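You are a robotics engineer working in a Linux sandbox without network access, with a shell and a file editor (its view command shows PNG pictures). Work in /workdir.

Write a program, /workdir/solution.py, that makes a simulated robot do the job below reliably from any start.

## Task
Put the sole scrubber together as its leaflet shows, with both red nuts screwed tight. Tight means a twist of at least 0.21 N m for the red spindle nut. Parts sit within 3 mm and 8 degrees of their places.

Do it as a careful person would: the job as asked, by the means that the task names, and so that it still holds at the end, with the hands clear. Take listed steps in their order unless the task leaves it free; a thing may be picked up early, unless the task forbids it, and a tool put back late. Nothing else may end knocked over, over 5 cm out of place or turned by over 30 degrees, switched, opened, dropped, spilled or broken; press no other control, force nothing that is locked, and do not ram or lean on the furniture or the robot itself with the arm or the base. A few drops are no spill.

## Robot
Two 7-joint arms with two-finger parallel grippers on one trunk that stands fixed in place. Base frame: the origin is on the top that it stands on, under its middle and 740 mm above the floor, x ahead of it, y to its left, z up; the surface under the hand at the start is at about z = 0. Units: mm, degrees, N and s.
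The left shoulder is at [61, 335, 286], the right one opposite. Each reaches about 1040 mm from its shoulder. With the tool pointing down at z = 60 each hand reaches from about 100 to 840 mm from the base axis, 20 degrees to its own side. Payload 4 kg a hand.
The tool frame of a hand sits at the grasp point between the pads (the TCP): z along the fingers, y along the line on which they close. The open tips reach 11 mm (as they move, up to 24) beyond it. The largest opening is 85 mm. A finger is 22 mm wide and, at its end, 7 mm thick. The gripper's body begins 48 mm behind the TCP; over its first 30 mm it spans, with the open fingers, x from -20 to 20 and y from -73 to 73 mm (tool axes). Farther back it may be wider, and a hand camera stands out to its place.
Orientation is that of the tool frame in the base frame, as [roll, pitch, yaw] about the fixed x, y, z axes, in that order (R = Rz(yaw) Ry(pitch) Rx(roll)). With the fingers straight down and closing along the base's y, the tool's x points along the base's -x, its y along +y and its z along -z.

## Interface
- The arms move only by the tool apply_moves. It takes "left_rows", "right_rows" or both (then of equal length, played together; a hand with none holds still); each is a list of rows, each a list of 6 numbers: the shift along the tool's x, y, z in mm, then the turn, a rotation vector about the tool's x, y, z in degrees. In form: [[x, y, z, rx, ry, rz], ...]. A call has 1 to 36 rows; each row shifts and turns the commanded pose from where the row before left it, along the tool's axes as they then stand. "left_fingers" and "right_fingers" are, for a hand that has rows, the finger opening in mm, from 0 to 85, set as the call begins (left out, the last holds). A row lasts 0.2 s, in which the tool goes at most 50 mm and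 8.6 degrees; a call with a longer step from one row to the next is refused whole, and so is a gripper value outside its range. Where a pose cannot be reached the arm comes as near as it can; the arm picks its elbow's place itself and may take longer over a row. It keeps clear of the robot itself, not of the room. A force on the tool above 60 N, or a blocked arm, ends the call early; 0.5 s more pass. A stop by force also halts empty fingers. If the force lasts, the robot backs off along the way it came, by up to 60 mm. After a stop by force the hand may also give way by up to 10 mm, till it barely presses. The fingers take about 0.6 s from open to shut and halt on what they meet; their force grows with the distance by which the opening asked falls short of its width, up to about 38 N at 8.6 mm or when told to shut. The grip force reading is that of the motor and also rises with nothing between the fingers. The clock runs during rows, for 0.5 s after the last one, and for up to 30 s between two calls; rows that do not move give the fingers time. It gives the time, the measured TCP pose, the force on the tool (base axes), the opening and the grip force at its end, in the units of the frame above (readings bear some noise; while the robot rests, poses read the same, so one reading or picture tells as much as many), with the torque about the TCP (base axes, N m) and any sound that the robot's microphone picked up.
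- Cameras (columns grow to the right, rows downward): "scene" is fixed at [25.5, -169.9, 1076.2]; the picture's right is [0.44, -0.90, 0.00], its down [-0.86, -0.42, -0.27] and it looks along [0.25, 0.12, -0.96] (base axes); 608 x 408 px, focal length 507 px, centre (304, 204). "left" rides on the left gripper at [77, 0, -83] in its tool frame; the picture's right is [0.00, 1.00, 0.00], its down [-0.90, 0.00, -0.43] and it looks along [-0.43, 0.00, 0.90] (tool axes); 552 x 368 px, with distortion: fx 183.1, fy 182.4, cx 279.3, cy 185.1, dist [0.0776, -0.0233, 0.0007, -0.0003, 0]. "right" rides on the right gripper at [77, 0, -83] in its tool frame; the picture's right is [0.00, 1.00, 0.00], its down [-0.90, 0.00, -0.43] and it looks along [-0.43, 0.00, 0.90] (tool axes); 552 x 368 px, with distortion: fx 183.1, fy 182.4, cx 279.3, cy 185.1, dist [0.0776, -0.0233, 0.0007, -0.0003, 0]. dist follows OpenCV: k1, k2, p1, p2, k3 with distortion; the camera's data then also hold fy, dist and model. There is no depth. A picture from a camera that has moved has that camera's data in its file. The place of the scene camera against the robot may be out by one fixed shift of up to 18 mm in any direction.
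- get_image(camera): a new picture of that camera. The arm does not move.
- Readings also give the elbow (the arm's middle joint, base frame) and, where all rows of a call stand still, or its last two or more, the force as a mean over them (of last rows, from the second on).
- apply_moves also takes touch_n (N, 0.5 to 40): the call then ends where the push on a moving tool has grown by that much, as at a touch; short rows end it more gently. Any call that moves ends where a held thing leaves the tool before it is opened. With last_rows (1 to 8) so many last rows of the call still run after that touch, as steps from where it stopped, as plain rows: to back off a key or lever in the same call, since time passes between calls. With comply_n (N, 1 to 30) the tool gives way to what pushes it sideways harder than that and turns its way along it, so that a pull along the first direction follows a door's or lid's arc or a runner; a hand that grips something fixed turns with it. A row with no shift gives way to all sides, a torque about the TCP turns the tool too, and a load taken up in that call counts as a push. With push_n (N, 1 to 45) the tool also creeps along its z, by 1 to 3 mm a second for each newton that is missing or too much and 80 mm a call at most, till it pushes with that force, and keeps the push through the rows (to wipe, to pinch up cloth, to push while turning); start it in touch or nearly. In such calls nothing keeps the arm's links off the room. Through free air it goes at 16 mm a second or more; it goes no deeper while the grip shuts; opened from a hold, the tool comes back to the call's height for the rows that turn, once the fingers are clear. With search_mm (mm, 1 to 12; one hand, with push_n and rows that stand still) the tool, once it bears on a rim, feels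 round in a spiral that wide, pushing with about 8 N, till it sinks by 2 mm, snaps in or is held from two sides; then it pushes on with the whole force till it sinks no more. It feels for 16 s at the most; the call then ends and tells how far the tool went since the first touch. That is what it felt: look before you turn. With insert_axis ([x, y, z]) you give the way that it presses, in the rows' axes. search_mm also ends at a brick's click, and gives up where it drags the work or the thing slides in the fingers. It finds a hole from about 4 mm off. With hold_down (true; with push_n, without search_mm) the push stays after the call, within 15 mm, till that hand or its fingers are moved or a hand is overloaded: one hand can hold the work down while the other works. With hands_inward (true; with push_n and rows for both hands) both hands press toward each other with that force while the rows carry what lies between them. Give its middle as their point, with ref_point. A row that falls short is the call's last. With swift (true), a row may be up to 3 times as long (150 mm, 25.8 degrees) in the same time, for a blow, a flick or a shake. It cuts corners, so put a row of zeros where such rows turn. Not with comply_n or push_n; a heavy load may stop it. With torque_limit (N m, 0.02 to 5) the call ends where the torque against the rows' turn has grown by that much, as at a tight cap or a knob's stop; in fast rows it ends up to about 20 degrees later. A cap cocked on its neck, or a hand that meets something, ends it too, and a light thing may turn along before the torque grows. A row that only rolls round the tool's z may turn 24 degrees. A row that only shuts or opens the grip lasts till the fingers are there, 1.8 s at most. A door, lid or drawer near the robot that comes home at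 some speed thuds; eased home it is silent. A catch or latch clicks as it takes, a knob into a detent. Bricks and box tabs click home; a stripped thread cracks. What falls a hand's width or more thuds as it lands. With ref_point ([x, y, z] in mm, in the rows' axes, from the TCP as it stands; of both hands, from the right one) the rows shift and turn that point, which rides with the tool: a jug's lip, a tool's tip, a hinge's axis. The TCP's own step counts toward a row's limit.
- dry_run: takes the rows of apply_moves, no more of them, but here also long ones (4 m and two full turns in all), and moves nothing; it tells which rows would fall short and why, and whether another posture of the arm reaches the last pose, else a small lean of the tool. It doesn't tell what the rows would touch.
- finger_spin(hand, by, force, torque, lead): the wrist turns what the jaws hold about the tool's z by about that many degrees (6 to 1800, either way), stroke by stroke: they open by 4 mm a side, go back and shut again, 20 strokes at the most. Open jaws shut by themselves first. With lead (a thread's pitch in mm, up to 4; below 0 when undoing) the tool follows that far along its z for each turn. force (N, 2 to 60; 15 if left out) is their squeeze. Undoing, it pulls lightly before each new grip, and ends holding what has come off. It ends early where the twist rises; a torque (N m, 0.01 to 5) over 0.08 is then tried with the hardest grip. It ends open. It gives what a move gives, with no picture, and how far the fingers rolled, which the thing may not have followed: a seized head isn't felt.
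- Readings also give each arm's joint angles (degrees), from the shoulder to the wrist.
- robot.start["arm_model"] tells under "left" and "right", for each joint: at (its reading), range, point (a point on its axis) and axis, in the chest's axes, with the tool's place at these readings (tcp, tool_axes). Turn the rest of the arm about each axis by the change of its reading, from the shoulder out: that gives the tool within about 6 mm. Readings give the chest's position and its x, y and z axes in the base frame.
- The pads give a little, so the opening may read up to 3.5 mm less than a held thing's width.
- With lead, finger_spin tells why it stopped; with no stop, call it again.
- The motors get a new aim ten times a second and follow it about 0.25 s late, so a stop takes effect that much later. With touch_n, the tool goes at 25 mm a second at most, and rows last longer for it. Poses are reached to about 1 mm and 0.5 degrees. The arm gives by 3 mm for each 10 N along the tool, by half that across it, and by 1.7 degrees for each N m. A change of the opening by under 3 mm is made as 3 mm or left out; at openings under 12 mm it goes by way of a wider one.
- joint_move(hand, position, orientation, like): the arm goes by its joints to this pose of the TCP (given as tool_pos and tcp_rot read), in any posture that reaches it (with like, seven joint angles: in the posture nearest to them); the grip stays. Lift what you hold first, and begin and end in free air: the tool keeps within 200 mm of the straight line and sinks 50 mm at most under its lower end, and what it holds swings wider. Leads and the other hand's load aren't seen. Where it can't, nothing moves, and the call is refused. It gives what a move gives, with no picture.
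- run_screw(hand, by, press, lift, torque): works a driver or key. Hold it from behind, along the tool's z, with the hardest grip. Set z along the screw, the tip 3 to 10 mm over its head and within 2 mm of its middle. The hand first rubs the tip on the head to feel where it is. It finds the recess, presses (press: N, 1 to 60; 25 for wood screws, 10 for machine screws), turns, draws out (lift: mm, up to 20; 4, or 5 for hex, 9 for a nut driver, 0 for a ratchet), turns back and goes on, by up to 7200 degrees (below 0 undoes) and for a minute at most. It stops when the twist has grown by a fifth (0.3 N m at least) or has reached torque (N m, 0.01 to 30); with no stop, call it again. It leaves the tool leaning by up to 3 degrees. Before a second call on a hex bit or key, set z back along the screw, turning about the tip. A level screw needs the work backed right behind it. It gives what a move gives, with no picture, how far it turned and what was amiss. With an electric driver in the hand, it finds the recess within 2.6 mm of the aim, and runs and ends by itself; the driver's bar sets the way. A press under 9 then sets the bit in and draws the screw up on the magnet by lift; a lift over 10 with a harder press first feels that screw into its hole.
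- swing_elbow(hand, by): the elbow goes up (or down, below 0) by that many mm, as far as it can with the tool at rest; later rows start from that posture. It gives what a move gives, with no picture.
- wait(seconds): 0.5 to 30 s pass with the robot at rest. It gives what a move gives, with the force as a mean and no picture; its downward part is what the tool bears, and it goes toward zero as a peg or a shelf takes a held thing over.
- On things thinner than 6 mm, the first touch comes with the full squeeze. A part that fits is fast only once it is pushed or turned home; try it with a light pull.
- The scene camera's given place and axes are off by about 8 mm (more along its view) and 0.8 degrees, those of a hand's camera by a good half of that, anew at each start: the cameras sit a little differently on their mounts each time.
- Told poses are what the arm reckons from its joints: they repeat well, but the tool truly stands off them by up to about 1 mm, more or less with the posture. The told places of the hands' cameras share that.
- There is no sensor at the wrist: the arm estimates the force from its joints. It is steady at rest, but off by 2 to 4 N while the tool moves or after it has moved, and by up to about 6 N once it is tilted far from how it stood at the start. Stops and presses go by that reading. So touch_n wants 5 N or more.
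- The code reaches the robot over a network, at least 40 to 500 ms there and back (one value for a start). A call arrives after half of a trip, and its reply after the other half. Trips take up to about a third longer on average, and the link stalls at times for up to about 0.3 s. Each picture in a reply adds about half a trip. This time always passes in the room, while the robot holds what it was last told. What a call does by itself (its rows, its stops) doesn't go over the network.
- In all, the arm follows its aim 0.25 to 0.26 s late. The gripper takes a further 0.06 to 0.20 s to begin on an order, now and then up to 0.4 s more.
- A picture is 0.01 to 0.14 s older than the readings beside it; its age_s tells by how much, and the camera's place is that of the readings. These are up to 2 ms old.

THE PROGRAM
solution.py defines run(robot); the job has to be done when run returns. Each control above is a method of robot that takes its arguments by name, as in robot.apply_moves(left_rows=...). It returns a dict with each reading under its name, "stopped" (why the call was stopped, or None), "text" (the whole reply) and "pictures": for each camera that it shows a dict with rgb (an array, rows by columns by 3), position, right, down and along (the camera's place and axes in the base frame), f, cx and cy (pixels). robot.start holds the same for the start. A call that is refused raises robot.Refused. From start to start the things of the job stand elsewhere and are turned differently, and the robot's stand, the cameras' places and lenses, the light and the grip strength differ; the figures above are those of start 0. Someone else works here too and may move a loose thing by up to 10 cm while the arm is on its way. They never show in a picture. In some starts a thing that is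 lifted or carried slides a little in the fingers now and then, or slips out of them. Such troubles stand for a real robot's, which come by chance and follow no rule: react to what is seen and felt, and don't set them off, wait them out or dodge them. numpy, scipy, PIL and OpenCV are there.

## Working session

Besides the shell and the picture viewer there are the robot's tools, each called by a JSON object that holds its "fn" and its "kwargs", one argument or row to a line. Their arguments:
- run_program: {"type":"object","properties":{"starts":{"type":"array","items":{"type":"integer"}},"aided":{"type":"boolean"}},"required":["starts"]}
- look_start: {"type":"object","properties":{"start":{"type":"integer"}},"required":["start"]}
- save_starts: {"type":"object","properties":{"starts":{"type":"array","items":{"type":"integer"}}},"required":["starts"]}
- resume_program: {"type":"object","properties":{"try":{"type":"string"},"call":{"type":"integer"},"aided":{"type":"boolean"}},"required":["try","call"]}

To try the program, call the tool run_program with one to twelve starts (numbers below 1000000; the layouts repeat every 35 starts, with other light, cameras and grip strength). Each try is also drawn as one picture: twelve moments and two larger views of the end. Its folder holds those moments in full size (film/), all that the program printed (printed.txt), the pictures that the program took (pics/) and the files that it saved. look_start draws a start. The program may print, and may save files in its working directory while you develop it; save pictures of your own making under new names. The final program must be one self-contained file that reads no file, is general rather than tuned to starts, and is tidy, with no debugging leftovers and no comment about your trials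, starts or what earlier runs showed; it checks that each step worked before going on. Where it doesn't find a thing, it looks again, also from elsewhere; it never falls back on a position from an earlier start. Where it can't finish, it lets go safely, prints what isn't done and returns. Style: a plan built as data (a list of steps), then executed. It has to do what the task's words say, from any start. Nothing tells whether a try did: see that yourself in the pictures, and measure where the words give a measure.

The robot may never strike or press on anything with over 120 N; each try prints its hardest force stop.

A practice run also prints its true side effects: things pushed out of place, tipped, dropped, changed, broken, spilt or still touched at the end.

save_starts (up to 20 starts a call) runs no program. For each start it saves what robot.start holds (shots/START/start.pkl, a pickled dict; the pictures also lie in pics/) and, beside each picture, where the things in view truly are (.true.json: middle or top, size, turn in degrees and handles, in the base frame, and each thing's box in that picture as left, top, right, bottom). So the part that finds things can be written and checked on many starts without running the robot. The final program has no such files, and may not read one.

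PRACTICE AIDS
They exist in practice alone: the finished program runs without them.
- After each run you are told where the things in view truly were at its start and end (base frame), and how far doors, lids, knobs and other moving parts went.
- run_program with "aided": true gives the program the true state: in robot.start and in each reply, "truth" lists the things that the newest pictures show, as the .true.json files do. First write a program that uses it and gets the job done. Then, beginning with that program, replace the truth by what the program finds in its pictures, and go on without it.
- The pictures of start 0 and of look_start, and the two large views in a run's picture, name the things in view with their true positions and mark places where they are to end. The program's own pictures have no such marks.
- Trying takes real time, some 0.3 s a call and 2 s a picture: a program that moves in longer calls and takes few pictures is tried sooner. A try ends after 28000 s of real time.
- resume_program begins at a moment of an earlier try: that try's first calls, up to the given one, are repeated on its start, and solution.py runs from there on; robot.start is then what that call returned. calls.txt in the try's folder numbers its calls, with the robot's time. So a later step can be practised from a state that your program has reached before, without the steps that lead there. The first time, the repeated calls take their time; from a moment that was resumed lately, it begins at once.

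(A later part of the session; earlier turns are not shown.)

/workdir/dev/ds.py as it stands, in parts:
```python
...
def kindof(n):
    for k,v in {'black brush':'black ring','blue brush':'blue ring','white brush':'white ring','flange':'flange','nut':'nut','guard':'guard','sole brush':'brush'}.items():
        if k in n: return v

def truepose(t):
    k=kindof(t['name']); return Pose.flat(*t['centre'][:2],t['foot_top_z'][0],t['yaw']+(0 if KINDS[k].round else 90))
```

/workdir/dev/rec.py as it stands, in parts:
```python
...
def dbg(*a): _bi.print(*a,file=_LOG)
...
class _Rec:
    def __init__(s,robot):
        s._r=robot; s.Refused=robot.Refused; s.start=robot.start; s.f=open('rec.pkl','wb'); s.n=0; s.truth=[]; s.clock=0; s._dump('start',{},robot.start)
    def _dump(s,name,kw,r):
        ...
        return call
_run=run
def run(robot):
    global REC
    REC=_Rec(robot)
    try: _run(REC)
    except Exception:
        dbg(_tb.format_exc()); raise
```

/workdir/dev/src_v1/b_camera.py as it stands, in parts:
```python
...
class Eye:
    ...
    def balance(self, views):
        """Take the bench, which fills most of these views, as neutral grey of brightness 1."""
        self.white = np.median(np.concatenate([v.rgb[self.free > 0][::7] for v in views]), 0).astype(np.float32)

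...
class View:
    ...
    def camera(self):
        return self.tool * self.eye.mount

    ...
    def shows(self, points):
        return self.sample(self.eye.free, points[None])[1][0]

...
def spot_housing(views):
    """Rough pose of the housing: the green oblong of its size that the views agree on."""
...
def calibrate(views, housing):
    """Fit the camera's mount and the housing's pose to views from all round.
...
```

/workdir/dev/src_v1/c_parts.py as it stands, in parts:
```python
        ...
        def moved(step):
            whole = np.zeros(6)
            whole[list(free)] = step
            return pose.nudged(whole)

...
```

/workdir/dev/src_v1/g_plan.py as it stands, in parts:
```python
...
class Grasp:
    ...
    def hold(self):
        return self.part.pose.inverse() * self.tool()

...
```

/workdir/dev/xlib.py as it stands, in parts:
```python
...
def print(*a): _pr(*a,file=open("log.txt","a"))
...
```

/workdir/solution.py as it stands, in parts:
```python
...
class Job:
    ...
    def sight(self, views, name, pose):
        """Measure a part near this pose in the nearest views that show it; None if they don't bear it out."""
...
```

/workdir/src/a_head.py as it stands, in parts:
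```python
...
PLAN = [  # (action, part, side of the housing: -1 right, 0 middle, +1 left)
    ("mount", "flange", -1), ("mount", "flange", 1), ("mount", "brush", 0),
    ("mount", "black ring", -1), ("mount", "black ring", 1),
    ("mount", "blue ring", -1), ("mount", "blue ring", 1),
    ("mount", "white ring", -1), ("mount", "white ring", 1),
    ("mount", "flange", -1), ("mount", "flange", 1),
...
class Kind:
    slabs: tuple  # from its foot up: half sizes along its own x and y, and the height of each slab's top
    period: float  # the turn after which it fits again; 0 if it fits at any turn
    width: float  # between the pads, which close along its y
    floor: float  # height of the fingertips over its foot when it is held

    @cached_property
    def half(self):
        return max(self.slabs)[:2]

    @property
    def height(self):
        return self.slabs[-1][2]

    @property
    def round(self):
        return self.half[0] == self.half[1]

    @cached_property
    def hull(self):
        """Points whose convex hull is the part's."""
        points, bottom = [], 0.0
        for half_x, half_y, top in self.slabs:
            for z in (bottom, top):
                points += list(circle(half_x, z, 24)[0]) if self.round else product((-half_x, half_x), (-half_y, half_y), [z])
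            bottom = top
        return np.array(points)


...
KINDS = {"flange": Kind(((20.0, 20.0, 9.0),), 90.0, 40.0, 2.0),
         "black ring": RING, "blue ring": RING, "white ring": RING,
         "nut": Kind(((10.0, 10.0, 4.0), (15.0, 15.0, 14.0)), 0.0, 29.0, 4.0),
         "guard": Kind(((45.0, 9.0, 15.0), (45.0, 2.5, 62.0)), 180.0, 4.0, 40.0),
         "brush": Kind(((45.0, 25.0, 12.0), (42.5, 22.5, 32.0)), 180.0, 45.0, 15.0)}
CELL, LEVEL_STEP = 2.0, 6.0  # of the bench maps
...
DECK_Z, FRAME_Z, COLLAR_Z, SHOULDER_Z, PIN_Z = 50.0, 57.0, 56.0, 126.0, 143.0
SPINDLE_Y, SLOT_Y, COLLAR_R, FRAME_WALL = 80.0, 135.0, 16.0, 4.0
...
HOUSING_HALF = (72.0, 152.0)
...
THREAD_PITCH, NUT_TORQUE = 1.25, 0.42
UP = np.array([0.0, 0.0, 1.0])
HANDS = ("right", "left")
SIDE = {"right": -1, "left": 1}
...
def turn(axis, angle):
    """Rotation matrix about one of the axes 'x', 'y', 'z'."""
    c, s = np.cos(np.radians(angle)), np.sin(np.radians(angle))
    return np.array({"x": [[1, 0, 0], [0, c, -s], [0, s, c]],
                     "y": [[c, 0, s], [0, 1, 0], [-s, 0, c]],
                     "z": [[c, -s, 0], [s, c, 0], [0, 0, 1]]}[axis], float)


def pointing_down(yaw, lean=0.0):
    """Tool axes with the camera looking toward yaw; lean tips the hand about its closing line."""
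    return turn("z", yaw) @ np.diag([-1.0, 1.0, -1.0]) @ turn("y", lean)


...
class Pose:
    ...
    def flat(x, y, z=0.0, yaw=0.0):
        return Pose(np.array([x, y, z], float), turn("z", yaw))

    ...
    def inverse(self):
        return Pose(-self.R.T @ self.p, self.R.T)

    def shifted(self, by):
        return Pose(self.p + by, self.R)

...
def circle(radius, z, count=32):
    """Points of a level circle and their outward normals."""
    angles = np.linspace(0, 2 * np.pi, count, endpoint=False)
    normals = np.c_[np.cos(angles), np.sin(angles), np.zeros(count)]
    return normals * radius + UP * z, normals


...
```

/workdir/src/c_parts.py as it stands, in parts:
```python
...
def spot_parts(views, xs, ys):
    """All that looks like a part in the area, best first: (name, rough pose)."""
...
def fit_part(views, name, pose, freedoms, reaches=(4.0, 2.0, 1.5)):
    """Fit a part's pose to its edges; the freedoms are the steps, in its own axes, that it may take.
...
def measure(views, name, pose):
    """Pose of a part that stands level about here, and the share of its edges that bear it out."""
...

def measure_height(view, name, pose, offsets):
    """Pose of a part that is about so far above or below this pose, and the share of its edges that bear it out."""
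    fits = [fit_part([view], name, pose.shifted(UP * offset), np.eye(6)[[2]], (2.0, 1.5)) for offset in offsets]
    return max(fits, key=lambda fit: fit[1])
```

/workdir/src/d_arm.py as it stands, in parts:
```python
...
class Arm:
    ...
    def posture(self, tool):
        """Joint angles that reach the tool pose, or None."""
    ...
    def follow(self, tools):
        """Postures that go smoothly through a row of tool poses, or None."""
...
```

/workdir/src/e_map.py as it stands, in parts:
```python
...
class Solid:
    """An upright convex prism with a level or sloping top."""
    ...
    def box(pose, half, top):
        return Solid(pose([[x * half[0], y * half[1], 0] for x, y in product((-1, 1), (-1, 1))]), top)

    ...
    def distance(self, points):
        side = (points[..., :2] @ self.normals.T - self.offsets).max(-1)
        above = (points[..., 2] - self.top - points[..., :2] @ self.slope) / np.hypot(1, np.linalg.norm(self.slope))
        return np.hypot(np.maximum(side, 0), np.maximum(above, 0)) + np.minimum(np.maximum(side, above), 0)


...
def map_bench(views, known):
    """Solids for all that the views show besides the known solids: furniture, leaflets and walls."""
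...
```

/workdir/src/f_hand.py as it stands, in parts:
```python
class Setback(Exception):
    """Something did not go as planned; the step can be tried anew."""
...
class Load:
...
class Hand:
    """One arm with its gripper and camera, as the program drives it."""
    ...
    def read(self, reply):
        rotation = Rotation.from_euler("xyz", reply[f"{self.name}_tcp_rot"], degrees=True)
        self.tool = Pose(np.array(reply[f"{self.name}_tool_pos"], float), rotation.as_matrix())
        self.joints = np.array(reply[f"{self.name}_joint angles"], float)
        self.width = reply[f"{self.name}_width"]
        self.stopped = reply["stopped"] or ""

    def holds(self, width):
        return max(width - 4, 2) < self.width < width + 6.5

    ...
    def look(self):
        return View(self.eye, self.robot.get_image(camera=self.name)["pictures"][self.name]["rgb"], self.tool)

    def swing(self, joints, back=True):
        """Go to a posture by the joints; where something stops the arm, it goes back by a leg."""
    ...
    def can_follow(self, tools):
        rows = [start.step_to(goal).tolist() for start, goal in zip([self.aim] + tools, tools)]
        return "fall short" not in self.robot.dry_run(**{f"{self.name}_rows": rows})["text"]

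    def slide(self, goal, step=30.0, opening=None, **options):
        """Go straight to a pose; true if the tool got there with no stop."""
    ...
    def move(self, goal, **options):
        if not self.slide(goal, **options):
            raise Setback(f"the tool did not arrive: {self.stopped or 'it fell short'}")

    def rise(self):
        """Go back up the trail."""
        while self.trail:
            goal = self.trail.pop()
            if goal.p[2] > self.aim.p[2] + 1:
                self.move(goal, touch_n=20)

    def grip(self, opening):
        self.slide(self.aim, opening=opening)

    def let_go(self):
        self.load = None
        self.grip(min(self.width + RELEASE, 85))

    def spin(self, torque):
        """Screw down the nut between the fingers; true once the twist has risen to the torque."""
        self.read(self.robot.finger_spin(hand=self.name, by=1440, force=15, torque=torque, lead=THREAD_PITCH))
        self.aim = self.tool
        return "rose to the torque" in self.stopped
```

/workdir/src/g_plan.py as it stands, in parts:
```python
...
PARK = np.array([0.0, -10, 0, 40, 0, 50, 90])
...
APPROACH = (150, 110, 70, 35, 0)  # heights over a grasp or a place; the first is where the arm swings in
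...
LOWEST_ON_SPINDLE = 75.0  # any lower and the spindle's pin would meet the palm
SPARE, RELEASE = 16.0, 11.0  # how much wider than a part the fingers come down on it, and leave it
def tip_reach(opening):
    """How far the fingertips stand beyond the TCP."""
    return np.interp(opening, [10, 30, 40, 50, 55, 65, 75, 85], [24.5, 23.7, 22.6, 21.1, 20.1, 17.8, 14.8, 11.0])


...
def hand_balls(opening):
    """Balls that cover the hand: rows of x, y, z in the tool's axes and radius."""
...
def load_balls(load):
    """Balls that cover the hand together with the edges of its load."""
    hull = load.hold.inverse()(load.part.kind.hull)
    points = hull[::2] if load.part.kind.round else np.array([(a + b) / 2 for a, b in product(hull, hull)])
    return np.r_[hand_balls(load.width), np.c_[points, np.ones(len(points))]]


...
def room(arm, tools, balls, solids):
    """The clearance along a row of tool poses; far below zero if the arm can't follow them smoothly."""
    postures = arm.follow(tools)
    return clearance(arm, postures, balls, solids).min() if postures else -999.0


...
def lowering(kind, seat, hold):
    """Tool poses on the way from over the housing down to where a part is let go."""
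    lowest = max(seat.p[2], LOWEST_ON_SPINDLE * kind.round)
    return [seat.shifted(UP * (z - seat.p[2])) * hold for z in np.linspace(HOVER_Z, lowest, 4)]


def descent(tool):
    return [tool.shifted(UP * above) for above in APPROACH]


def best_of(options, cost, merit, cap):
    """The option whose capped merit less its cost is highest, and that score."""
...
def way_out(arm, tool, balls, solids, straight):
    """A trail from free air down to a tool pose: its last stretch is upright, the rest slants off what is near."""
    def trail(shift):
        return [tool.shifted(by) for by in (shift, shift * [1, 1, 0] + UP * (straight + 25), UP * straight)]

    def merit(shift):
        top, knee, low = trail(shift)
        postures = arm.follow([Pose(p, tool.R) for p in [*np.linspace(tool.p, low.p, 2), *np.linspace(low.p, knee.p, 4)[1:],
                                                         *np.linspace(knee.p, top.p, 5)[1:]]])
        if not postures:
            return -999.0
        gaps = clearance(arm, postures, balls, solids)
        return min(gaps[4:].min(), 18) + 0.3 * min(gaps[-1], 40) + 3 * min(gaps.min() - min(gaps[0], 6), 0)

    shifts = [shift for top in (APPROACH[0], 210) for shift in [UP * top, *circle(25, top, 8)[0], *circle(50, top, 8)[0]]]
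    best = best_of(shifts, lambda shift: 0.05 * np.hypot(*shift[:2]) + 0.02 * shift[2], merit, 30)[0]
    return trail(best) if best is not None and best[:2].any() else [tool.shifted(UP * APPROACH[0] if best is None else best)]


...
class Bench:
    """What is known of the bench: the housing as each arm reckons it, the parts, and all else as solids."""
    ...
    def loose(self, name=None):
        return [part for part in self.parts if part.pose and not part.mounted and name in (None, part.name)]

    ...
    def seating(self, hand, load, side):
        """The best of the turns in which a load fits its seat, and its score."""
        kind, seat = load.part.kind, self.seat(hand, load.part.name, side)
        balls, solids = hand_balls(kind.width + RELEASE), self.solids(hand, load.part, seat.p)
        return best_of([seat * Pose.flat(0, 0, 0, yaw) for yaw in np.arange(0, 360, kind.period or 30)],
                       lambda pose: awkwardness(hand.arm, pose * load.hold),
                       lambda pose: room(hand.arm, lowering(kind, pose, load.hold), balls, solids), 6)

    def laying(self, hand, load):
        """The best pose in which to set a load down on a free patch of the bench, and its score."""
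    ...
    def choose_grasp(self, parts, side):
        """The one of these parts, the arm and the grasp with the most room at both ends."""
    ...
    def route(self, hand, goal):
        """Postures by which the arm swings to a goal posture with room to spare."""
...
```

View /workdir/start0/pics/000_scene.png

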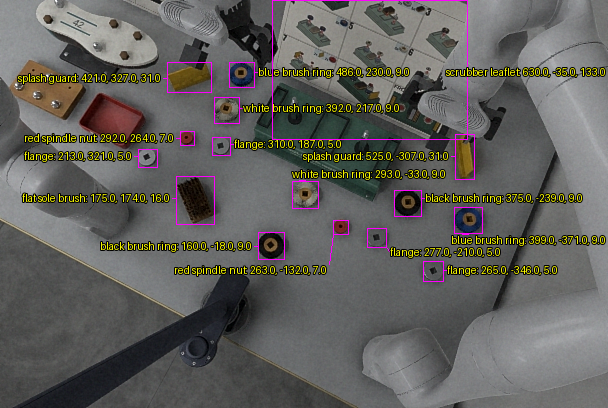

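```bash
cd /workdir; cat > src/h_job.py <<'EOF'
# ---------------------------------------------------------------- the job

SURVEY = [  # x, y (outward), z, yaw (outward), lean: views that cover an arm's half of the bench
    (420, 200, 300, 10, 0), (520, 300, 320, 20, -10), (480, 290, 280, 90, -15), (310, 290, 270, 95, -20),
    (330, 300, 270, 165, -20), (340, 150, 270, 180, 0), (210, 90, 270, 180, -10), (250, 100, 270, 265, -15)]
ROUND_THE_HOUSING = [  # ahead, aside, z, yaw: views for the calibration
    (35, 0, 235, 270), (30, -60, 205, 180), (30, 60, 205, 180), (35, 0, 235, 90), (30, 60, 205, 5), (30, -60, 205, 5)]
PECKS = {  # for round parts and others: shifts along a part's x and y, and turns, tried where it doesn't go in
    True: [(0, 0, 0), (1, 0, 0), (-1, 0, 0), (0, 1, 0), (0, -1, 0), (0, 0, 4), (0, 0, -4), (1.2, 1.2, 0),
           (-1.2, 1.2, 0), (-1.2, -1.2, 0), (1.2, -1.2, 0), (2.2, 0, 0), (-2.2, 0, 0), (0, 2.2, 0), (0, -2.2, 0)],
    False: [(0, 0, 0), (1, 0, 0), (-1, 0, 0), (0, 1, 0), (0, -1, 0), (1, 1, 0), (-1, 1, 0), (-1, -1, 0), (1, -1, 0),
            (0, 0, 1.2), (0, 0, -1.2), (2, 0.5, 0), (2, -0.5, 0), (-2, -0.5, 0), (-2, 0.5, 0), (0, 2, 0), (0, -2, 0)]}
ATTEMPTS = 8


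class Job:
    def __init__(self, robot):
        self.hands = [Hand(robot, name) for name in HANDS]
        self.bench = Bench(self.hands)

    # ---- moving about

    def park(self, hand):
        if not hand.parked:
            hand.rise()
            for joints in self.bench.route(hand, PARK):
                hand.swing(joints)
            hand.parked = True

    def travel(self, hand, tools):
        """Swing the hand through free air to the first of these poses, ready to go on down through the others."""
        postures = hand.arm.follow(tools)
        if not postures:
            raise Setback("a pose is out of reach")
        hand.rise()
        for other in self.hands:
            if other is not hand:
                self.park(other)
        for joints in self.bench.route(hand, postures[0]):
            hand.swing(joints)
        if tools[1:] and not hand.can_follow(tools[1:]):
            raise Setback("the arm can't go down there")
        hand.trail = tools[:-1]

    def tour(self, hand, tools):
        """Pictures from those of the poses that the hand gets to."""
        views = []
        for tool in tools:
            with suppress(Setback):
                self.travel(hand, [tool])
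                views.append(hand.look())
        return views

    def nearest_hand(self, place):
        return min(self.hands, key=lambda hand: np.linalg.norm(hand.arm.shoulder - place) + 150 * hand.parked)

    # ---- looking

    def overview(self, hand, lift=0):
        side = SIDE[hand.name]
        return self.tour(hand, [Pose(np.array([x, side * y, z + lift]), pointing_down(side * yaw, lean))
                                for x, y, z, yaw, lean in SURVEY])

    def circle_housing(self, hand, housing):
        side = SIDE[hand.name]
        return self.tour(hand, [Pose((housing * Pose.flat(0, 0, 0, side * yaw))([ahead, side * aside, z]),
                                     pointing_down(housing.yaw + side * yaw)) for ahead, aside, z, yaw in ROUND_THE_HOUSING])

    def survey(self):
        """Calibrate both cameras, and find the housing, the parts and all that is in the way."""
        bench, views, housing = self.bench, [], None
        for hand in self.hands:
            wide = self.overview(hand)
            hand.eye.balance(wide)
            housing = housing or spot_housing(wide) or spot_housing(self.overview(hand, lift=60))
            if not housing:
                raise Setback("the housing was not found")
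            close = self.circle_housing(hand, housing)
            housing, misfit = calibrate(close, housing) if len(close) > 3 else (None, np.inf)
            if misfit > 0.7:
                raise Setback("the views of the housing do not agree")
            bench.housing[hand.name] = housing
            views += wide + close
        self.update(views)
        bench.others = map_bench(views, bench.solids(self.hands[0]))

    def update(self, views, middle=(380, 0), reach=(400, 620)):
        """Bring the loose parts' places up to date from these views; true if any lies elsewhere than thought."""
        bench, seen, news = self.bench, [], []
        xs, ys = (np.arange(centre - half, centre + half, CELL) for centre, half in zip(middle, reach))
        housing = Solid.box(bench.housing[HANDS[0]], HOUSING_HALF, FRAME_Z)
        for name, rough in spot_parts(views, xs, ys):
            hidden = min(solid.distance(rough.p) for solid in bench.others + [housing]) < -8
            pose = not hidden and sight(views, name, rough)
            same = [part for part in bench.loose(name) if pose and np.linalg.norm(part.pose.p - pose.p) < 10]
            if same:
                seen.append(same[0])
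            elif pose:
                news.append((name, pose))
        changed = False
        for name, pose in news:
            def strayed(part):
                return np.linalg.norm(part.pose.p - pose.p) if part.pose else 139

            missing = [part for part in bench.parts if part.name == name and not part.mounted and part not in seen
                       and strayed(part) < 140 and not (part.pose and sight(views, name, part.pose))]
            if missing:
                part = min(missing, key=strayed)
                part.pose, part.tries, changed = pose, [], True
                seen.append(part)
        return changed

    def look_round(self, middle):
        """Pictures of a place from several sides."""
        hand = self.nearest_hand(middle)
        solids, tools = self.bench.solids(hand), []
        for quarter in range(0, 360, 90):
            options = [Pose(turn("z", quarter + yaw) @ [-back, 0, z] + middle * [1, 1, 0], pointing_down(quarter + yaw, lean))
                       for yaw, back, z, lean in product((0, -30, 30), (-30, 40, 120), (200, 260), (0, -20, 20))]
            tools += [tool for tool in options if room(hand.arm, [tool], hand_balls(85), solids) > 25][:1]
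        hand.rise()
        hand.grip(85)
        return self.tour(hand, tools)

    def search(self, part, place):
        """Look for a part that was last at this place."""
        part.pose = None
        views = self.look_round(place)
        if views:
            self.update(views, place[:2], (240, 240))

    def search_all(self):
        for hand in self.hands:
            hand.rise()
            hand.grip(85)
        self.update([view for hand in self.hands for view in self.overview(hand)])

    # ---- handling

    def confirm(self, grasp):
        """Measure the part from where the hand is, and make sure that nothing round it has been moved."""
        part, view = grasp.part, grasp.hand.look()
        pose = sight([view], part.name, part.pose)
        if pose:
            part.pose = pose
        if self.update([view], part.pose.p[:2], (160, 160)):
            raise Setback("a part has been moved")
        if not pose:
            self.search(part, part.pose.p)
            raise Setback(f"the {part.name} was not seen where it lay")

    def take(self, grasp):
        """Shut the fingers on the part, and see how it sits between them."""
        hand, part, load = grasp.hand, grasp.part, grasp.load()
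        hand.grip(0)
        view, pose = hand.look(), hand.tool * load.hold.inverse()
        if part.ready:
            pose, support = (measure([view], part.name, part.pose) if part.kind.round else
                             fit_part([view], part.name, pose, np.eye(6)[[0]]))
        if not hand.holds(load.width) or part.ready and support < part.kind.support:
            hand.grip(load.width + SPARE)
            raise Setback(f"the fingers did not close well on the {part.name}")
        part.pose, hand.load = pose, Load(part, pose.inverse() * hand.tool, load.width)

    def pick(self, grasp):
        """Take a part and lift it into free air."""
        hand, part = grasp.hand, grasp.part
        opening, solids = part.width + SPARE, self.bench.solids(hand, part)
        part.tries.append(grasp)
        self.travel(hand, way_out(hand.arm, grasp.tool(), hand_balls(opening), solids, 50) + [grasp.tool()])
        self.confirm(grasp)
        for tool in hand.trail[1:]:
            hand.move(tool, opening=opening, touch_n=12)
        self.confirm(grasp)
        hand.move(grasp.tool(), step=5, touch_n=8)
        self.take(grasp)
        hand.trail = way_out(hand.arm, hand.aim, load_balls(hand.load), solids, 10)
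        hand.rise()

    def set_down(self, hand):
        """Lay what the hand holds on a free patch of the bench."""
        part, pose = hand.load.part, self.bench.laying(hand, hand.load)[0]
        if not pose:
            raise Setback(f"there is no room to lay the {part.name} down")
        tool = pose * hand.load.hold
        self.travel(hand, descent(tool))
        hand.move(tool.shifted(UP * 20), touch_n=10)
        hand.slide(tool.shifted(UP * -4), step=2, touch_n=6)
        hand.let_go()
        part.pose, part.tries = pose, part.tries * part.ready
        hand.rise()

    @staticmethod
    def gauge(hand):
        """See whether the load has slid in the fingers; returns the height of its foot."""
        load, view = hand.load, hand.look()
        pose, support = measure_height(view, load.part.name, hand.tool * load.hold.inverse(), (0, -4, -8))
        if support < load.part.kind.support:
            raise Setback(f"the {load.part.name} has shifted in the fingers")
        if abs(pose.p[2] - hand.foot) > 1.5:
            load.hold = pose.inverse() * hand.tool
        return hand.foot

    def insert(self, hand, seat):
        """Lower the load into its seat, feeling round where it lands on an edge."""
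        def tool(z, peck):
            return seat * Pose.flat(peck[0], peck[1], z - seat.p[2], peck[2]) * hand.load.hold

        kind = hand.load.part.kind
        lowest = max(seat.p[2], LOWEST_ON_SPINDLE * kind.round)
        goal, enough = (lowest - 2.5 * (lowest == seat.p[2]), lowest + 2.5) if kind.period else (PIN_Z - 12, PIN_Z - 4)
        self.gauge(hand)
        hand.move(tool((PIN_Z if kind.round else FRAME_Z) + 10, (0, 0, 0)), touch_n=12)
        for peck in PECKS[kind.round]:
            if any(peck):
                hand.move(tool(hand.foot + 3, peck))
            hand.slide(tool(goal, peck), step=2.0 if kind.round else 1.0, touch_n=6 if kind.round else 5)
            if hand.foot < enough or self.gauge(hand) < enough:
                return
        raise Setback("the part does not go into its seat")

    def fetch(self, name, side):
        """Pick up a part of this name; one that has fallen over is first stood upright. Returns the hand."""
        for _ in range(4):
            if not self.bench.loose(name):
                self.search_all()
            grasp = self.bench.choose_grasp(self.bench.loose(name), side)
            if not grasp:
                raise Setback(f"no {name} was found within reach")
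            ready = grasp.part.ready
            self.pick(grasp)
            if ready:
                return grasp.hand
            self.set_down(grasp.hand)
        raise Setback(f"the {name} does not stand upright")

    def mount(self, name, side):
        hand = self.fetch(name, side)
        part, seat = hand.load.part, self.bench.seating(hand, hand.load, side)[0]
        if not seat:
            raise Setback(f"the {name} can't be set in as it is held")
        self.travel(hand, lowering(part.kind, seat, hand.load.hold))
        del hand.trail[1:]
        self.insert(hand, seat)
        hand.let_go()
        part.pose, part.mounted = seat, True
        hand.rise()
        hand.look()

    def tighten(self, name, side):
        """Spin the nut down until the twist has twice risen to the torque."""
        bench = self.bench
        axis = bench.housing[HANDS[0]]([0, side * SPINDLE_Y, 0])
        nut = min((part for part in bench.parts if part.name == name and part.mounted),
                  key=lambda part: np.linalg.norm(part.pose.p - axis))
        hand = self.nearest_hand(axis)
        nut.pose = bench.housing[hand.name] * Pose.flat(0, side * SPINDLE_Y, PIN_Z - 8)
        offset = axis - hand.arm.shoulder
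        tool = Pose(nut.pose.p + UP * (nut.kind.floor + tip_reach(nut.width)),
                    pointing_down(np.degrees(np.arctan2(offset[1], offset[0])) + 180))
        self.travel(hand, [tool.shifted(UP * 50), tool])
        hand.grip(nut.width + SPARE)
        hand.look()
        hand.move(tool, step=5, touch_n=8)
        stops = 0
        for _ in range(6):
            stops = stops + 1 if hand.spin(NUT_TORQUE) else 0
            if stops == 2:
                break
        hand.trail = [hand.aim.shifted(UP * 55)]
        hand.rise()
        hand.look()
        if stops < 2:
            raise Setback("the nut does not come tight")

    def recover(self):
        """After a setback: look for what was lost, lay down what is still held, and get into free air."""
        for hand in self.hands:
            if hand.load and not hand.holds(hand.load.width):
                part, hand.load = hand.load.part, None
                self.search(part, hand.tool.p)
            hand.rise()
            if hand.load:
                self.set_down(hand)

    def attempt(self, action, *details):
        """Carry out one step, anew after each setback; returns what kept it from being done, if anything."""
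        trouble = None
        for _ in range(ATTEMPTS):
            try:
                self.recover()
                return getattr(self, action)(*details)
            except Setback as setback:
                trouble = setback
        return trouble


def run(robot):
    job = Job(robot)
    steps = [("survey",)] + PLAN
    for index, step in enumerate(steps):
        trouble = job.attempt(*step)
        if trouble:
            print(f"Stopped, as {trouble}. Not done: {steps[index:]}")
            break
    else:
        print("The sole scrubber is put together and both nuts are tight.")
    for hand in job.hands:
        job.attempt("park", hand)
EOF
python - <<'EOF'
import re
def sub(f,a,b):
    s=open(f).read(); assert a in s,(f,a); open(f,'w').write(s.replace(a,b,1))
sub('src/a_head.py','''    floor: float  # height of the fingertips over its foot when it is held
''','''    floor: float  # height of the fingertips over its foot when it is held
    support: float = 0.6  # the share of its edges by which it counts as seen
''')
sub('src/a_head.py','180.0, 4.0, 40.0)','180.0, 4.0, 40.0, 0.35)')
sub('src/a_head.py','180.0, 45.0, 15.0)','180.0, 45.0, 15.0, 0.35)')
sub('src/c_parts.py','''def measure_height(''','''def sight(views, name, pose):
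    """Measure a part near this pose in the nearest views that show it; None if they don't bear it out."""
    kind = KINDS[name]
    rim = pose(circle(0.7 * kind.half[1], kind.height / 2, 6)[0])
    views = sorted((view for view in views if view.shows(rim).all()), key=lambda view: np.linalg.norm(view.camera.p - pose.p))
    for chosen in [views[:4]] + [[view] for view in views[:4] if len(views) > 1] if views else []:
        found, support = measure(chosen, name, pose)
        if support > kind.support and np.linalg.norm(found.p - pose.p) < 12:
            return found
    return None


def measure_height(''')
sub('src/f_hand.py','''    def holds(self, width):''','''    @property
    def foot(self):
        """The height of its load's foot."""
        return (self.tool * self.load.hold.inverse()).p[2]

    def holds(self, width):''')
sub('src/g_plan.py','''    best = best_of(shifts, lambda shift: 0.05 * np.hypot(*shift[:2]) + 0.02 * shift[2], merit, 30)[0]
    return trail(best) if best is not None and best[:2].any() else [tool.shifted(UP * APPROACH[0] if best is None else best)]
''','''    best = best_of(shifts, lambda shift: 0.05 * np.hypot(*shift[:2]) + 0.02 * shift[2], merit, 30)[0]
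    return trail(shifts[0] if best is None else best)
''')
EOF
cat > dev/hooks.py <<'EOF'


# ---- dev hooks
import pickle as _pk, os as _os, sys as _sys, json as _js, io as _io
def _kindof(n):
    for k,v in {'black brush':'black ring','blue brush':'blue ring','white brush':'white ring','flange':'flange','nut':'nut','guard':'guard','sole brush':'brush'}.items():
        if k in n: return v
def _near(name,p):
    c=[t for t in REC.truth if _kindof(t['name'])==name]
    if not c: return None
    t=min(c,key=lambda t:np.linalg.norm(np.array(t['centre'])-p)); return t['centre'],t['yaw'],t['tilt']
def _wrapm(cls,name,pre=None,post=None):
    f=getattr(cls,name); static=isinstance(cls.__dict__[name],staticmethod)
    def g(*a,**k):
        if pre: pre(*a,**k)
        try: r=f(*a,**k)
        except Setback as e:
            if not getattr(e,'told',0): e.told=1; dbg(f'!! #{REC.n} t={REC.clock} SETBACK in {name}:',e)
            raise
        if post: post(r,*a,**k)
        return r
    setattr(cls,name,staticmethod(g) if static else g)
def _wrapf(name,post):
    f=globals()[name]
    def g(*a,**k):
        r=f(*a,**k); post(r,*a,**k); return r
    globals()[name]=g
class _Pk(_pk.Pickler):
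    def persistent_id(s,o):
        if o is REC: return 'REC'
        if isinstance(o,type) and globals().get(o.__name__) is o and o.__module__==Job.__module__: return 'cls:'+o.__name__
class _Up(_pk.Unpickler):
    def persistent_load(s,i): return REC if i=='REC' else globals()[i[4:]]
def _save(job):
    _os.makedirs('jobs',exist_ok=True)
    with open(f'jobs/{REC.n}.pkl','wb') as f: _Pk(f).dump((job,REC.step))
_wrapm(Job,'attempt',lambda j,*a:setattr(REC,'step',REC.step+1))
_wrapm(Job,'mount',lambda j,n,s:dbg(f'== #{REC.n} t={REC.clock} mount',n,s))
_wrapm(Job,'tighten',lambda j,n,s:dbg(f'== #{REC.n} t={REC.clock} tighten',n,s))
_wrapm(Job,'recover',_save); _wrapm(Job,'travel')
_wrapm(Job,'search',lambda j,p,m:dbg(f'#{REC.n} search',p.name,m),lambda r,j,p,m:dbg(f'#{REC.n}  found',p.pose and (p.pose.p,p.pose.R[2]),'truth',_near(p.name,m*[1,1,0])))
_wrapm(Job,'search_all',lambda j:dbg('search_all'))
_wrapm(Job,'set_down',lambda j,h:dbg(f'#{REC.n} set_down'))
_wrapm(Job,'survey',None,lambda r,j:dbg('survey',{h:(P.p,round(P.yaw,2)) for h,P in j.bench.housing.items()},'missing',[p.name for p in j.bench.parts if not p.pose],'solids',len(j.bench.others)))
_wrapm(Job,'update',None,lambda r,j,v,*a:(r and len(v)<20) and dbg('update changed',[(p.name,p.pose and p.pose.p[:2].round()) for p in j.bench.parts if not p.mounted]))
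_wrapm(Job,'pick',lambda j,g:dbg(f'pick {g.hand.name} {g.part.pose.p.round()} yaw {g.yaw%360:.0f} lean {g.lean} gap {room(g.hand.arm,descent(g.tool()),hand_balls(g.part.width+SPARE),j.bench.solids(g.hand,g.part)):.1f}'))
_wrapm(Job,'take',None,lambda r,j,g:dbg(f'  held #{REC.n}',g.part.pose.p[:2],round(g.part.pose.yaw,1),'w',g.hand.width,'in tool',g.hand.load.hold.inverse().p,'truth',_near(g.part.name,g.part.pose.p)))
_wrapf('measure_height',lambda r,v,n,p,o:dbg(f'  gauge #{REC.n} dz {r[0].p[2]-p.p[2]:.1f} sup {r[1]:.2f}',r[0].p,'truth',_near(n,p.p)))
_wrapf('way_out',lambda r,a,t,*x:np.hypot(*(r[0].p-t.p)[:2])>1 and dbg('  slant',r[0].p-t.p))
_wrapm(Job,'insert',lambda j,h,seat:(setattr(REC,'n0',REC.n),setattr(REC,'seat',seat)),
       lambda r,j,h,seat:dbg('  in: calls',REC.n-REC.n0,'foot %.1f'%h.foot,'seat',seat.p,round(seat.yaw)))
_wrapm(Bench,'route',None,lambda r,b,h,g:len(r)>1 and dbg('  route',len(r)))
_wrapm(Hand,'spin',None,lambda r,h,t:dbg('  spin',r,h.tool.p,REC.clock))
EOF
python - <<'EOF'
s=open('/workdir/dev/rec.py').read()
s=s.replace("s.clock=0;","s.clock=0; s.step=-1;")
s=s[:s.index('_run=run')]+'''_run=run
def _resume():
    """resume.json: list of saved job files; the one whose tool poses match robot.start is used."""
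    for f in _js.load(open('/workdir/dev/resume.json')):
        job,step=_Up(open('/workdir/runs/'+f,'rb')).load()
        if all(np.linalg.norm(h.tool.p-REC.start[h.name+'_tool_pos'])<1.0 for h in job.hands): return job,step
def run(robot):
    global REC, Job, PLAN
    REC=_Rec(robot)
    try:
        if robot.start['clock']<1: return _run(REC)
        job,step=_resume(); REC.step=step-1; dbg('resumed at step',step)
        for s in ([('survey',)]+PLAN)[step:step+_js.load(open('/workdir/dev/resume_steps.json'))]:
            t=job.attempt(*s)
            if t: dbg('STOPPED',t); break
    except Exception:
        dbg(_tb.format_exc()); raise
'''
open('/workdir/dev/rec.py','w').write(s)
EOF
./mk.sh; sed -i 's/part_solid(kindof(t\[.name.\]),truepose(t))/part_solid(KINDS[kindof(t["name"])],truepose(t))/' dev/t_map.py; python dev/t_map.py $(seq 0 19) | cut -c1-150
```

```text
0 [[1.59, 0.02], [1.57, -0.02]] [np.float64(272.0), np.float64(471.0)] toe 13.0
1 [[1.59, 0.02], [1.14, -0.11]] [np.float64(276.0), np.float64(475.0)] toe 17.0
2 [[1.65, -0.01], [1.27, 0.01]] [np.float64(322.0), np.float64(473.0)] toe 11.0
3 [[1.59, -0.02], [1.33, -0.04]] [np.float64(272.0), np.float64(474.0)] toe 13.0
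4 [[1.7, 0.05], [1.61, -0.01]] [np.float64(272.0), np.float64(475.0)] toe 9.0
5 [[1.61, -0.0], [1.47, 0.03]] [np.float64(275.0), np.float64(471.0)] toe 9.0
6 [[1.71, 0.01], [1.66, -0.02]] [np.float64(272.0), np.float64(475.0)] toe 13.0
7 [[1.69, 0.03], [1.59, 0.03], [1.04, -0.14]] [np.float64(271.0), np.float64(471.0)] toe 14.0
8 [[1.55, 0.05], [1.27, -0.03], [1.6, -0.01]] [np.float64(322.0), np.float64(465.0)] toe 15.0
9 [[1.68, -0.01], [1.56, 0.03]] [np.float64(272.0), np.float64(473.0)] toe 11.0
10 [[1.52, -0.04], [1.58, -0.09]] [np.float64(323.0), np.float64(475.0)] toe 9.0
11 [[1.6, 0.03], [1.48, 0.03]] [np.float64(271.0), np.float64(472.0)] toe 8.0
12 [[1.64, 0.04], [1.67, -0.03]] [np.float64(271.0), np.float64(472.0)] toe 12.0
13 [[1.71, -0.03], [1.36, -0.14]] [np.float64(272.0), np.float64(468.0)] toe 18.0
14 [[1.63, 0.01], [1.63, 0.01]] [np.float64(272.0), np.float64(471.0)] toe 9.0
15 [[1.67, 0.01], [1.64, -0.0]] [np.float64(272.0), np.float64(471.0)] toe 9.0
16 [[1.58, -0.08], [1.18, -0.07]] [np.float64(272.0), np.float64(469.0)] toe 10.0
17 [[1.27, -0.0], [1.62, 0.01]] [np.float64(322.0), np.float64(473.0)] toe 15.0
18 [[1.64, -0.01], [1.37, -0.01]] [np.float64(349.0), np.float64(472.0)] toe 14.0
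19 [[1.61, -0.02], [1.7, 0.01], [1.19, -0.12]] [np.float64(271.0), np.float64(471.0)] toe 13.0
```

```bash
cd /workdir; cat > dev/t_plan.py <<'EOF'
exec(open('dev/ds.py').read())
class R: pass
def world(s):
    st,eyes,views,T,H=load(s); r=R(); r.start=st; job=Job(r); b=job.bench; b.housing={h:H for h in HANDS}
    for t in T:
        k=kindof(t['name'])
        if k: [p for p in b.parts if p.name==k and not p.pose][0].pose=truepose(t)
    for d in pickle.load(open(f'dev/sol{s}.pkl','rb')):
        x=Solid.__new__(Solid); x.__dict__=d; b.others.append(x)
    for h in job.hands: h.joints=PARK; h.parked=True
    return job,b
def rt(b,h,q):
    try: n=len(b.route(h,q))
    except Setback: n=9
    h.joints=q; return n
if __name__=='__main__':
  for s in map(int,sys.argv[1:]):
    job,b=world(s); t0=time.time(); out=[]
    for a,name,side in PLAN:
        if a!='mount': continue
        g=b.choose_grasp(b.loose(name),side)
        if not g: out.append(f'NONE {name}'); continue
        h=g.hand; S=b.solids(h,g.part); balls=hand_balls(g.part.width+SPARE); gap=room(h.arm,descent(g.tool()),balls,S); L=g.load(); seat,pl=b.seating(h,L,side); r0=1
        for o in job.hands:
            if o is not h and not o.parked: r0=rt(b,o,PARK); o.parked=True
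        h.width=60; tr=way_out(h.arm,g.tool(),balls,S,50); qs=h.arm.follow(tr+[g.tool()])
        if not qs: out.append(f'NOFOLLOW {name}'); continue
        r1=rt(b,h,qs[0]); h.load=L; h.width=L.width; t2=way_out(h.arm,g.tool(),load_balls(L),S,10); h.joints=h.arm.posture(t2[0])
        lg=room(h.arm,[g.tool()]+t2[::-1],load_balls(L),S)
        r2=rt(b,h,h.arm.follow(lowering(g.part.kind,seat,L.hold))[0]); h.load=None; h.parked=False
        sl=[tuple((t[0].p-g.tool().p).round().astype(int).tolist()) for t in (tr,t2)]
        if gap<6 or abs(g.lean)>30 or pl<0 or r0+r1+r2>5 or lg<3: out.append(f'{name} {g.part.pose.p[:2].astype(int)} {h.name[0]} y{g.yaw%360:.0f} l{g.lean} gap {gap:.0f} lg {lg:.0f} pl {pl:.0f} r{r0}{r1}{r2} {sl}')
        g.part.pose,g.part.mounted=seat,True
    print(s,'%.0fs'%(time.time()-t0),'\n     '.join(out),flush=True)
EOF
(python dev/t_plan.py 0 1 2 3 4 5 6 7 8 9 > /tmp/a.txt 2>&1 &) ; python dev/t_plan.py 10 11 12 13 14 15 16 17 18 19 > /tmp/b.txt 2>&1; sleep 10; cat /tmp/a.txt /tmp/b.txt
```

```text
0 4s guard [421 327] l y0 l10 gap 17 lg -7 pl 6 r111 [(0, 0, 150), (0, -25, 210)]
1 5s black ring [411 341] l y120 l-30 gap 15 lg 1 pl 6 r121 [(25, 0, 150), (0, -25, 210)]
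2 8s guard [290 368] r y180 l10 gap 17 lg -3 pl 6 r111 [(0, 0, 150), (0, -25, 210)]
3 6s 
4 4s blue ring [456 372] l y320 l40 gap 19 lg 5 pl 5 r111 [(0, 0, 210), (0, -25, 210)]
5 4s 
6 4s 
7 6s black ring [567 179] l y80 l0 gap 0 lg 0 pl 6 r121 [(-18, 18, 150), (-50, 0, 150)]
8 6s blue ring [417 260] l y140 l-20 gap 4 lg 5 pl 6 r111 [(25, 0, 150), (0, -50, 210)]
     flange [  85 -484] r y170 l-40 gap 23 lg 23 pl 6 r121 [(0, 0, 150), (0, 0, 150)]
     nut [  79 -410] r y140 l-40 gap 8 lg 10 pl 6 r111 [(50, 0, 150), (50, 0, 150)]
9 5s 
10 5s guard [625 269] r y90 l50 gap -2 lg 0 pl 5 r121 [(0, 0, 150), (-25, 0, 210)]
11 5s nut [441 364] l y320 l40 gap 12 lg 5 pl 5 r111 [(0, -25, 150), (0, -25, 210)]
12 5s 
13 5s white ring [400 395] l y270 l40 gap 3 lg -10 pl 5 r122 [(0, -25, 150), (-35, -35, 210)]
14 4s guard [348 174] l y90 l0 gap 24 lg -3 pl 6 r111 [(0, 0, 150), (0, 25, 150)]
15 4s 
16 4s 
17 5s white ring [327 276] l y280 l40 gap 17 lg 7 pl 5 r121 [(25, 0, 150), (-18, -18, 210)]
     guard [579 198] l y0 l-10 gap 5 lg 7 pl 6 r121 [(-25, 0, 150), (-50, 0, 210)]
18 5s white ring [619 219] l y30 l-10 gap -8 lg -8 pl 6 r121 [(-50, 0, 210), (-50, 0, 210)]
19 4s guard [ 132 -414] r y90 l-40 gap 40 lg 24 pl 5 r112 [(0, 0, 150), (0, -25, 150)]
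```

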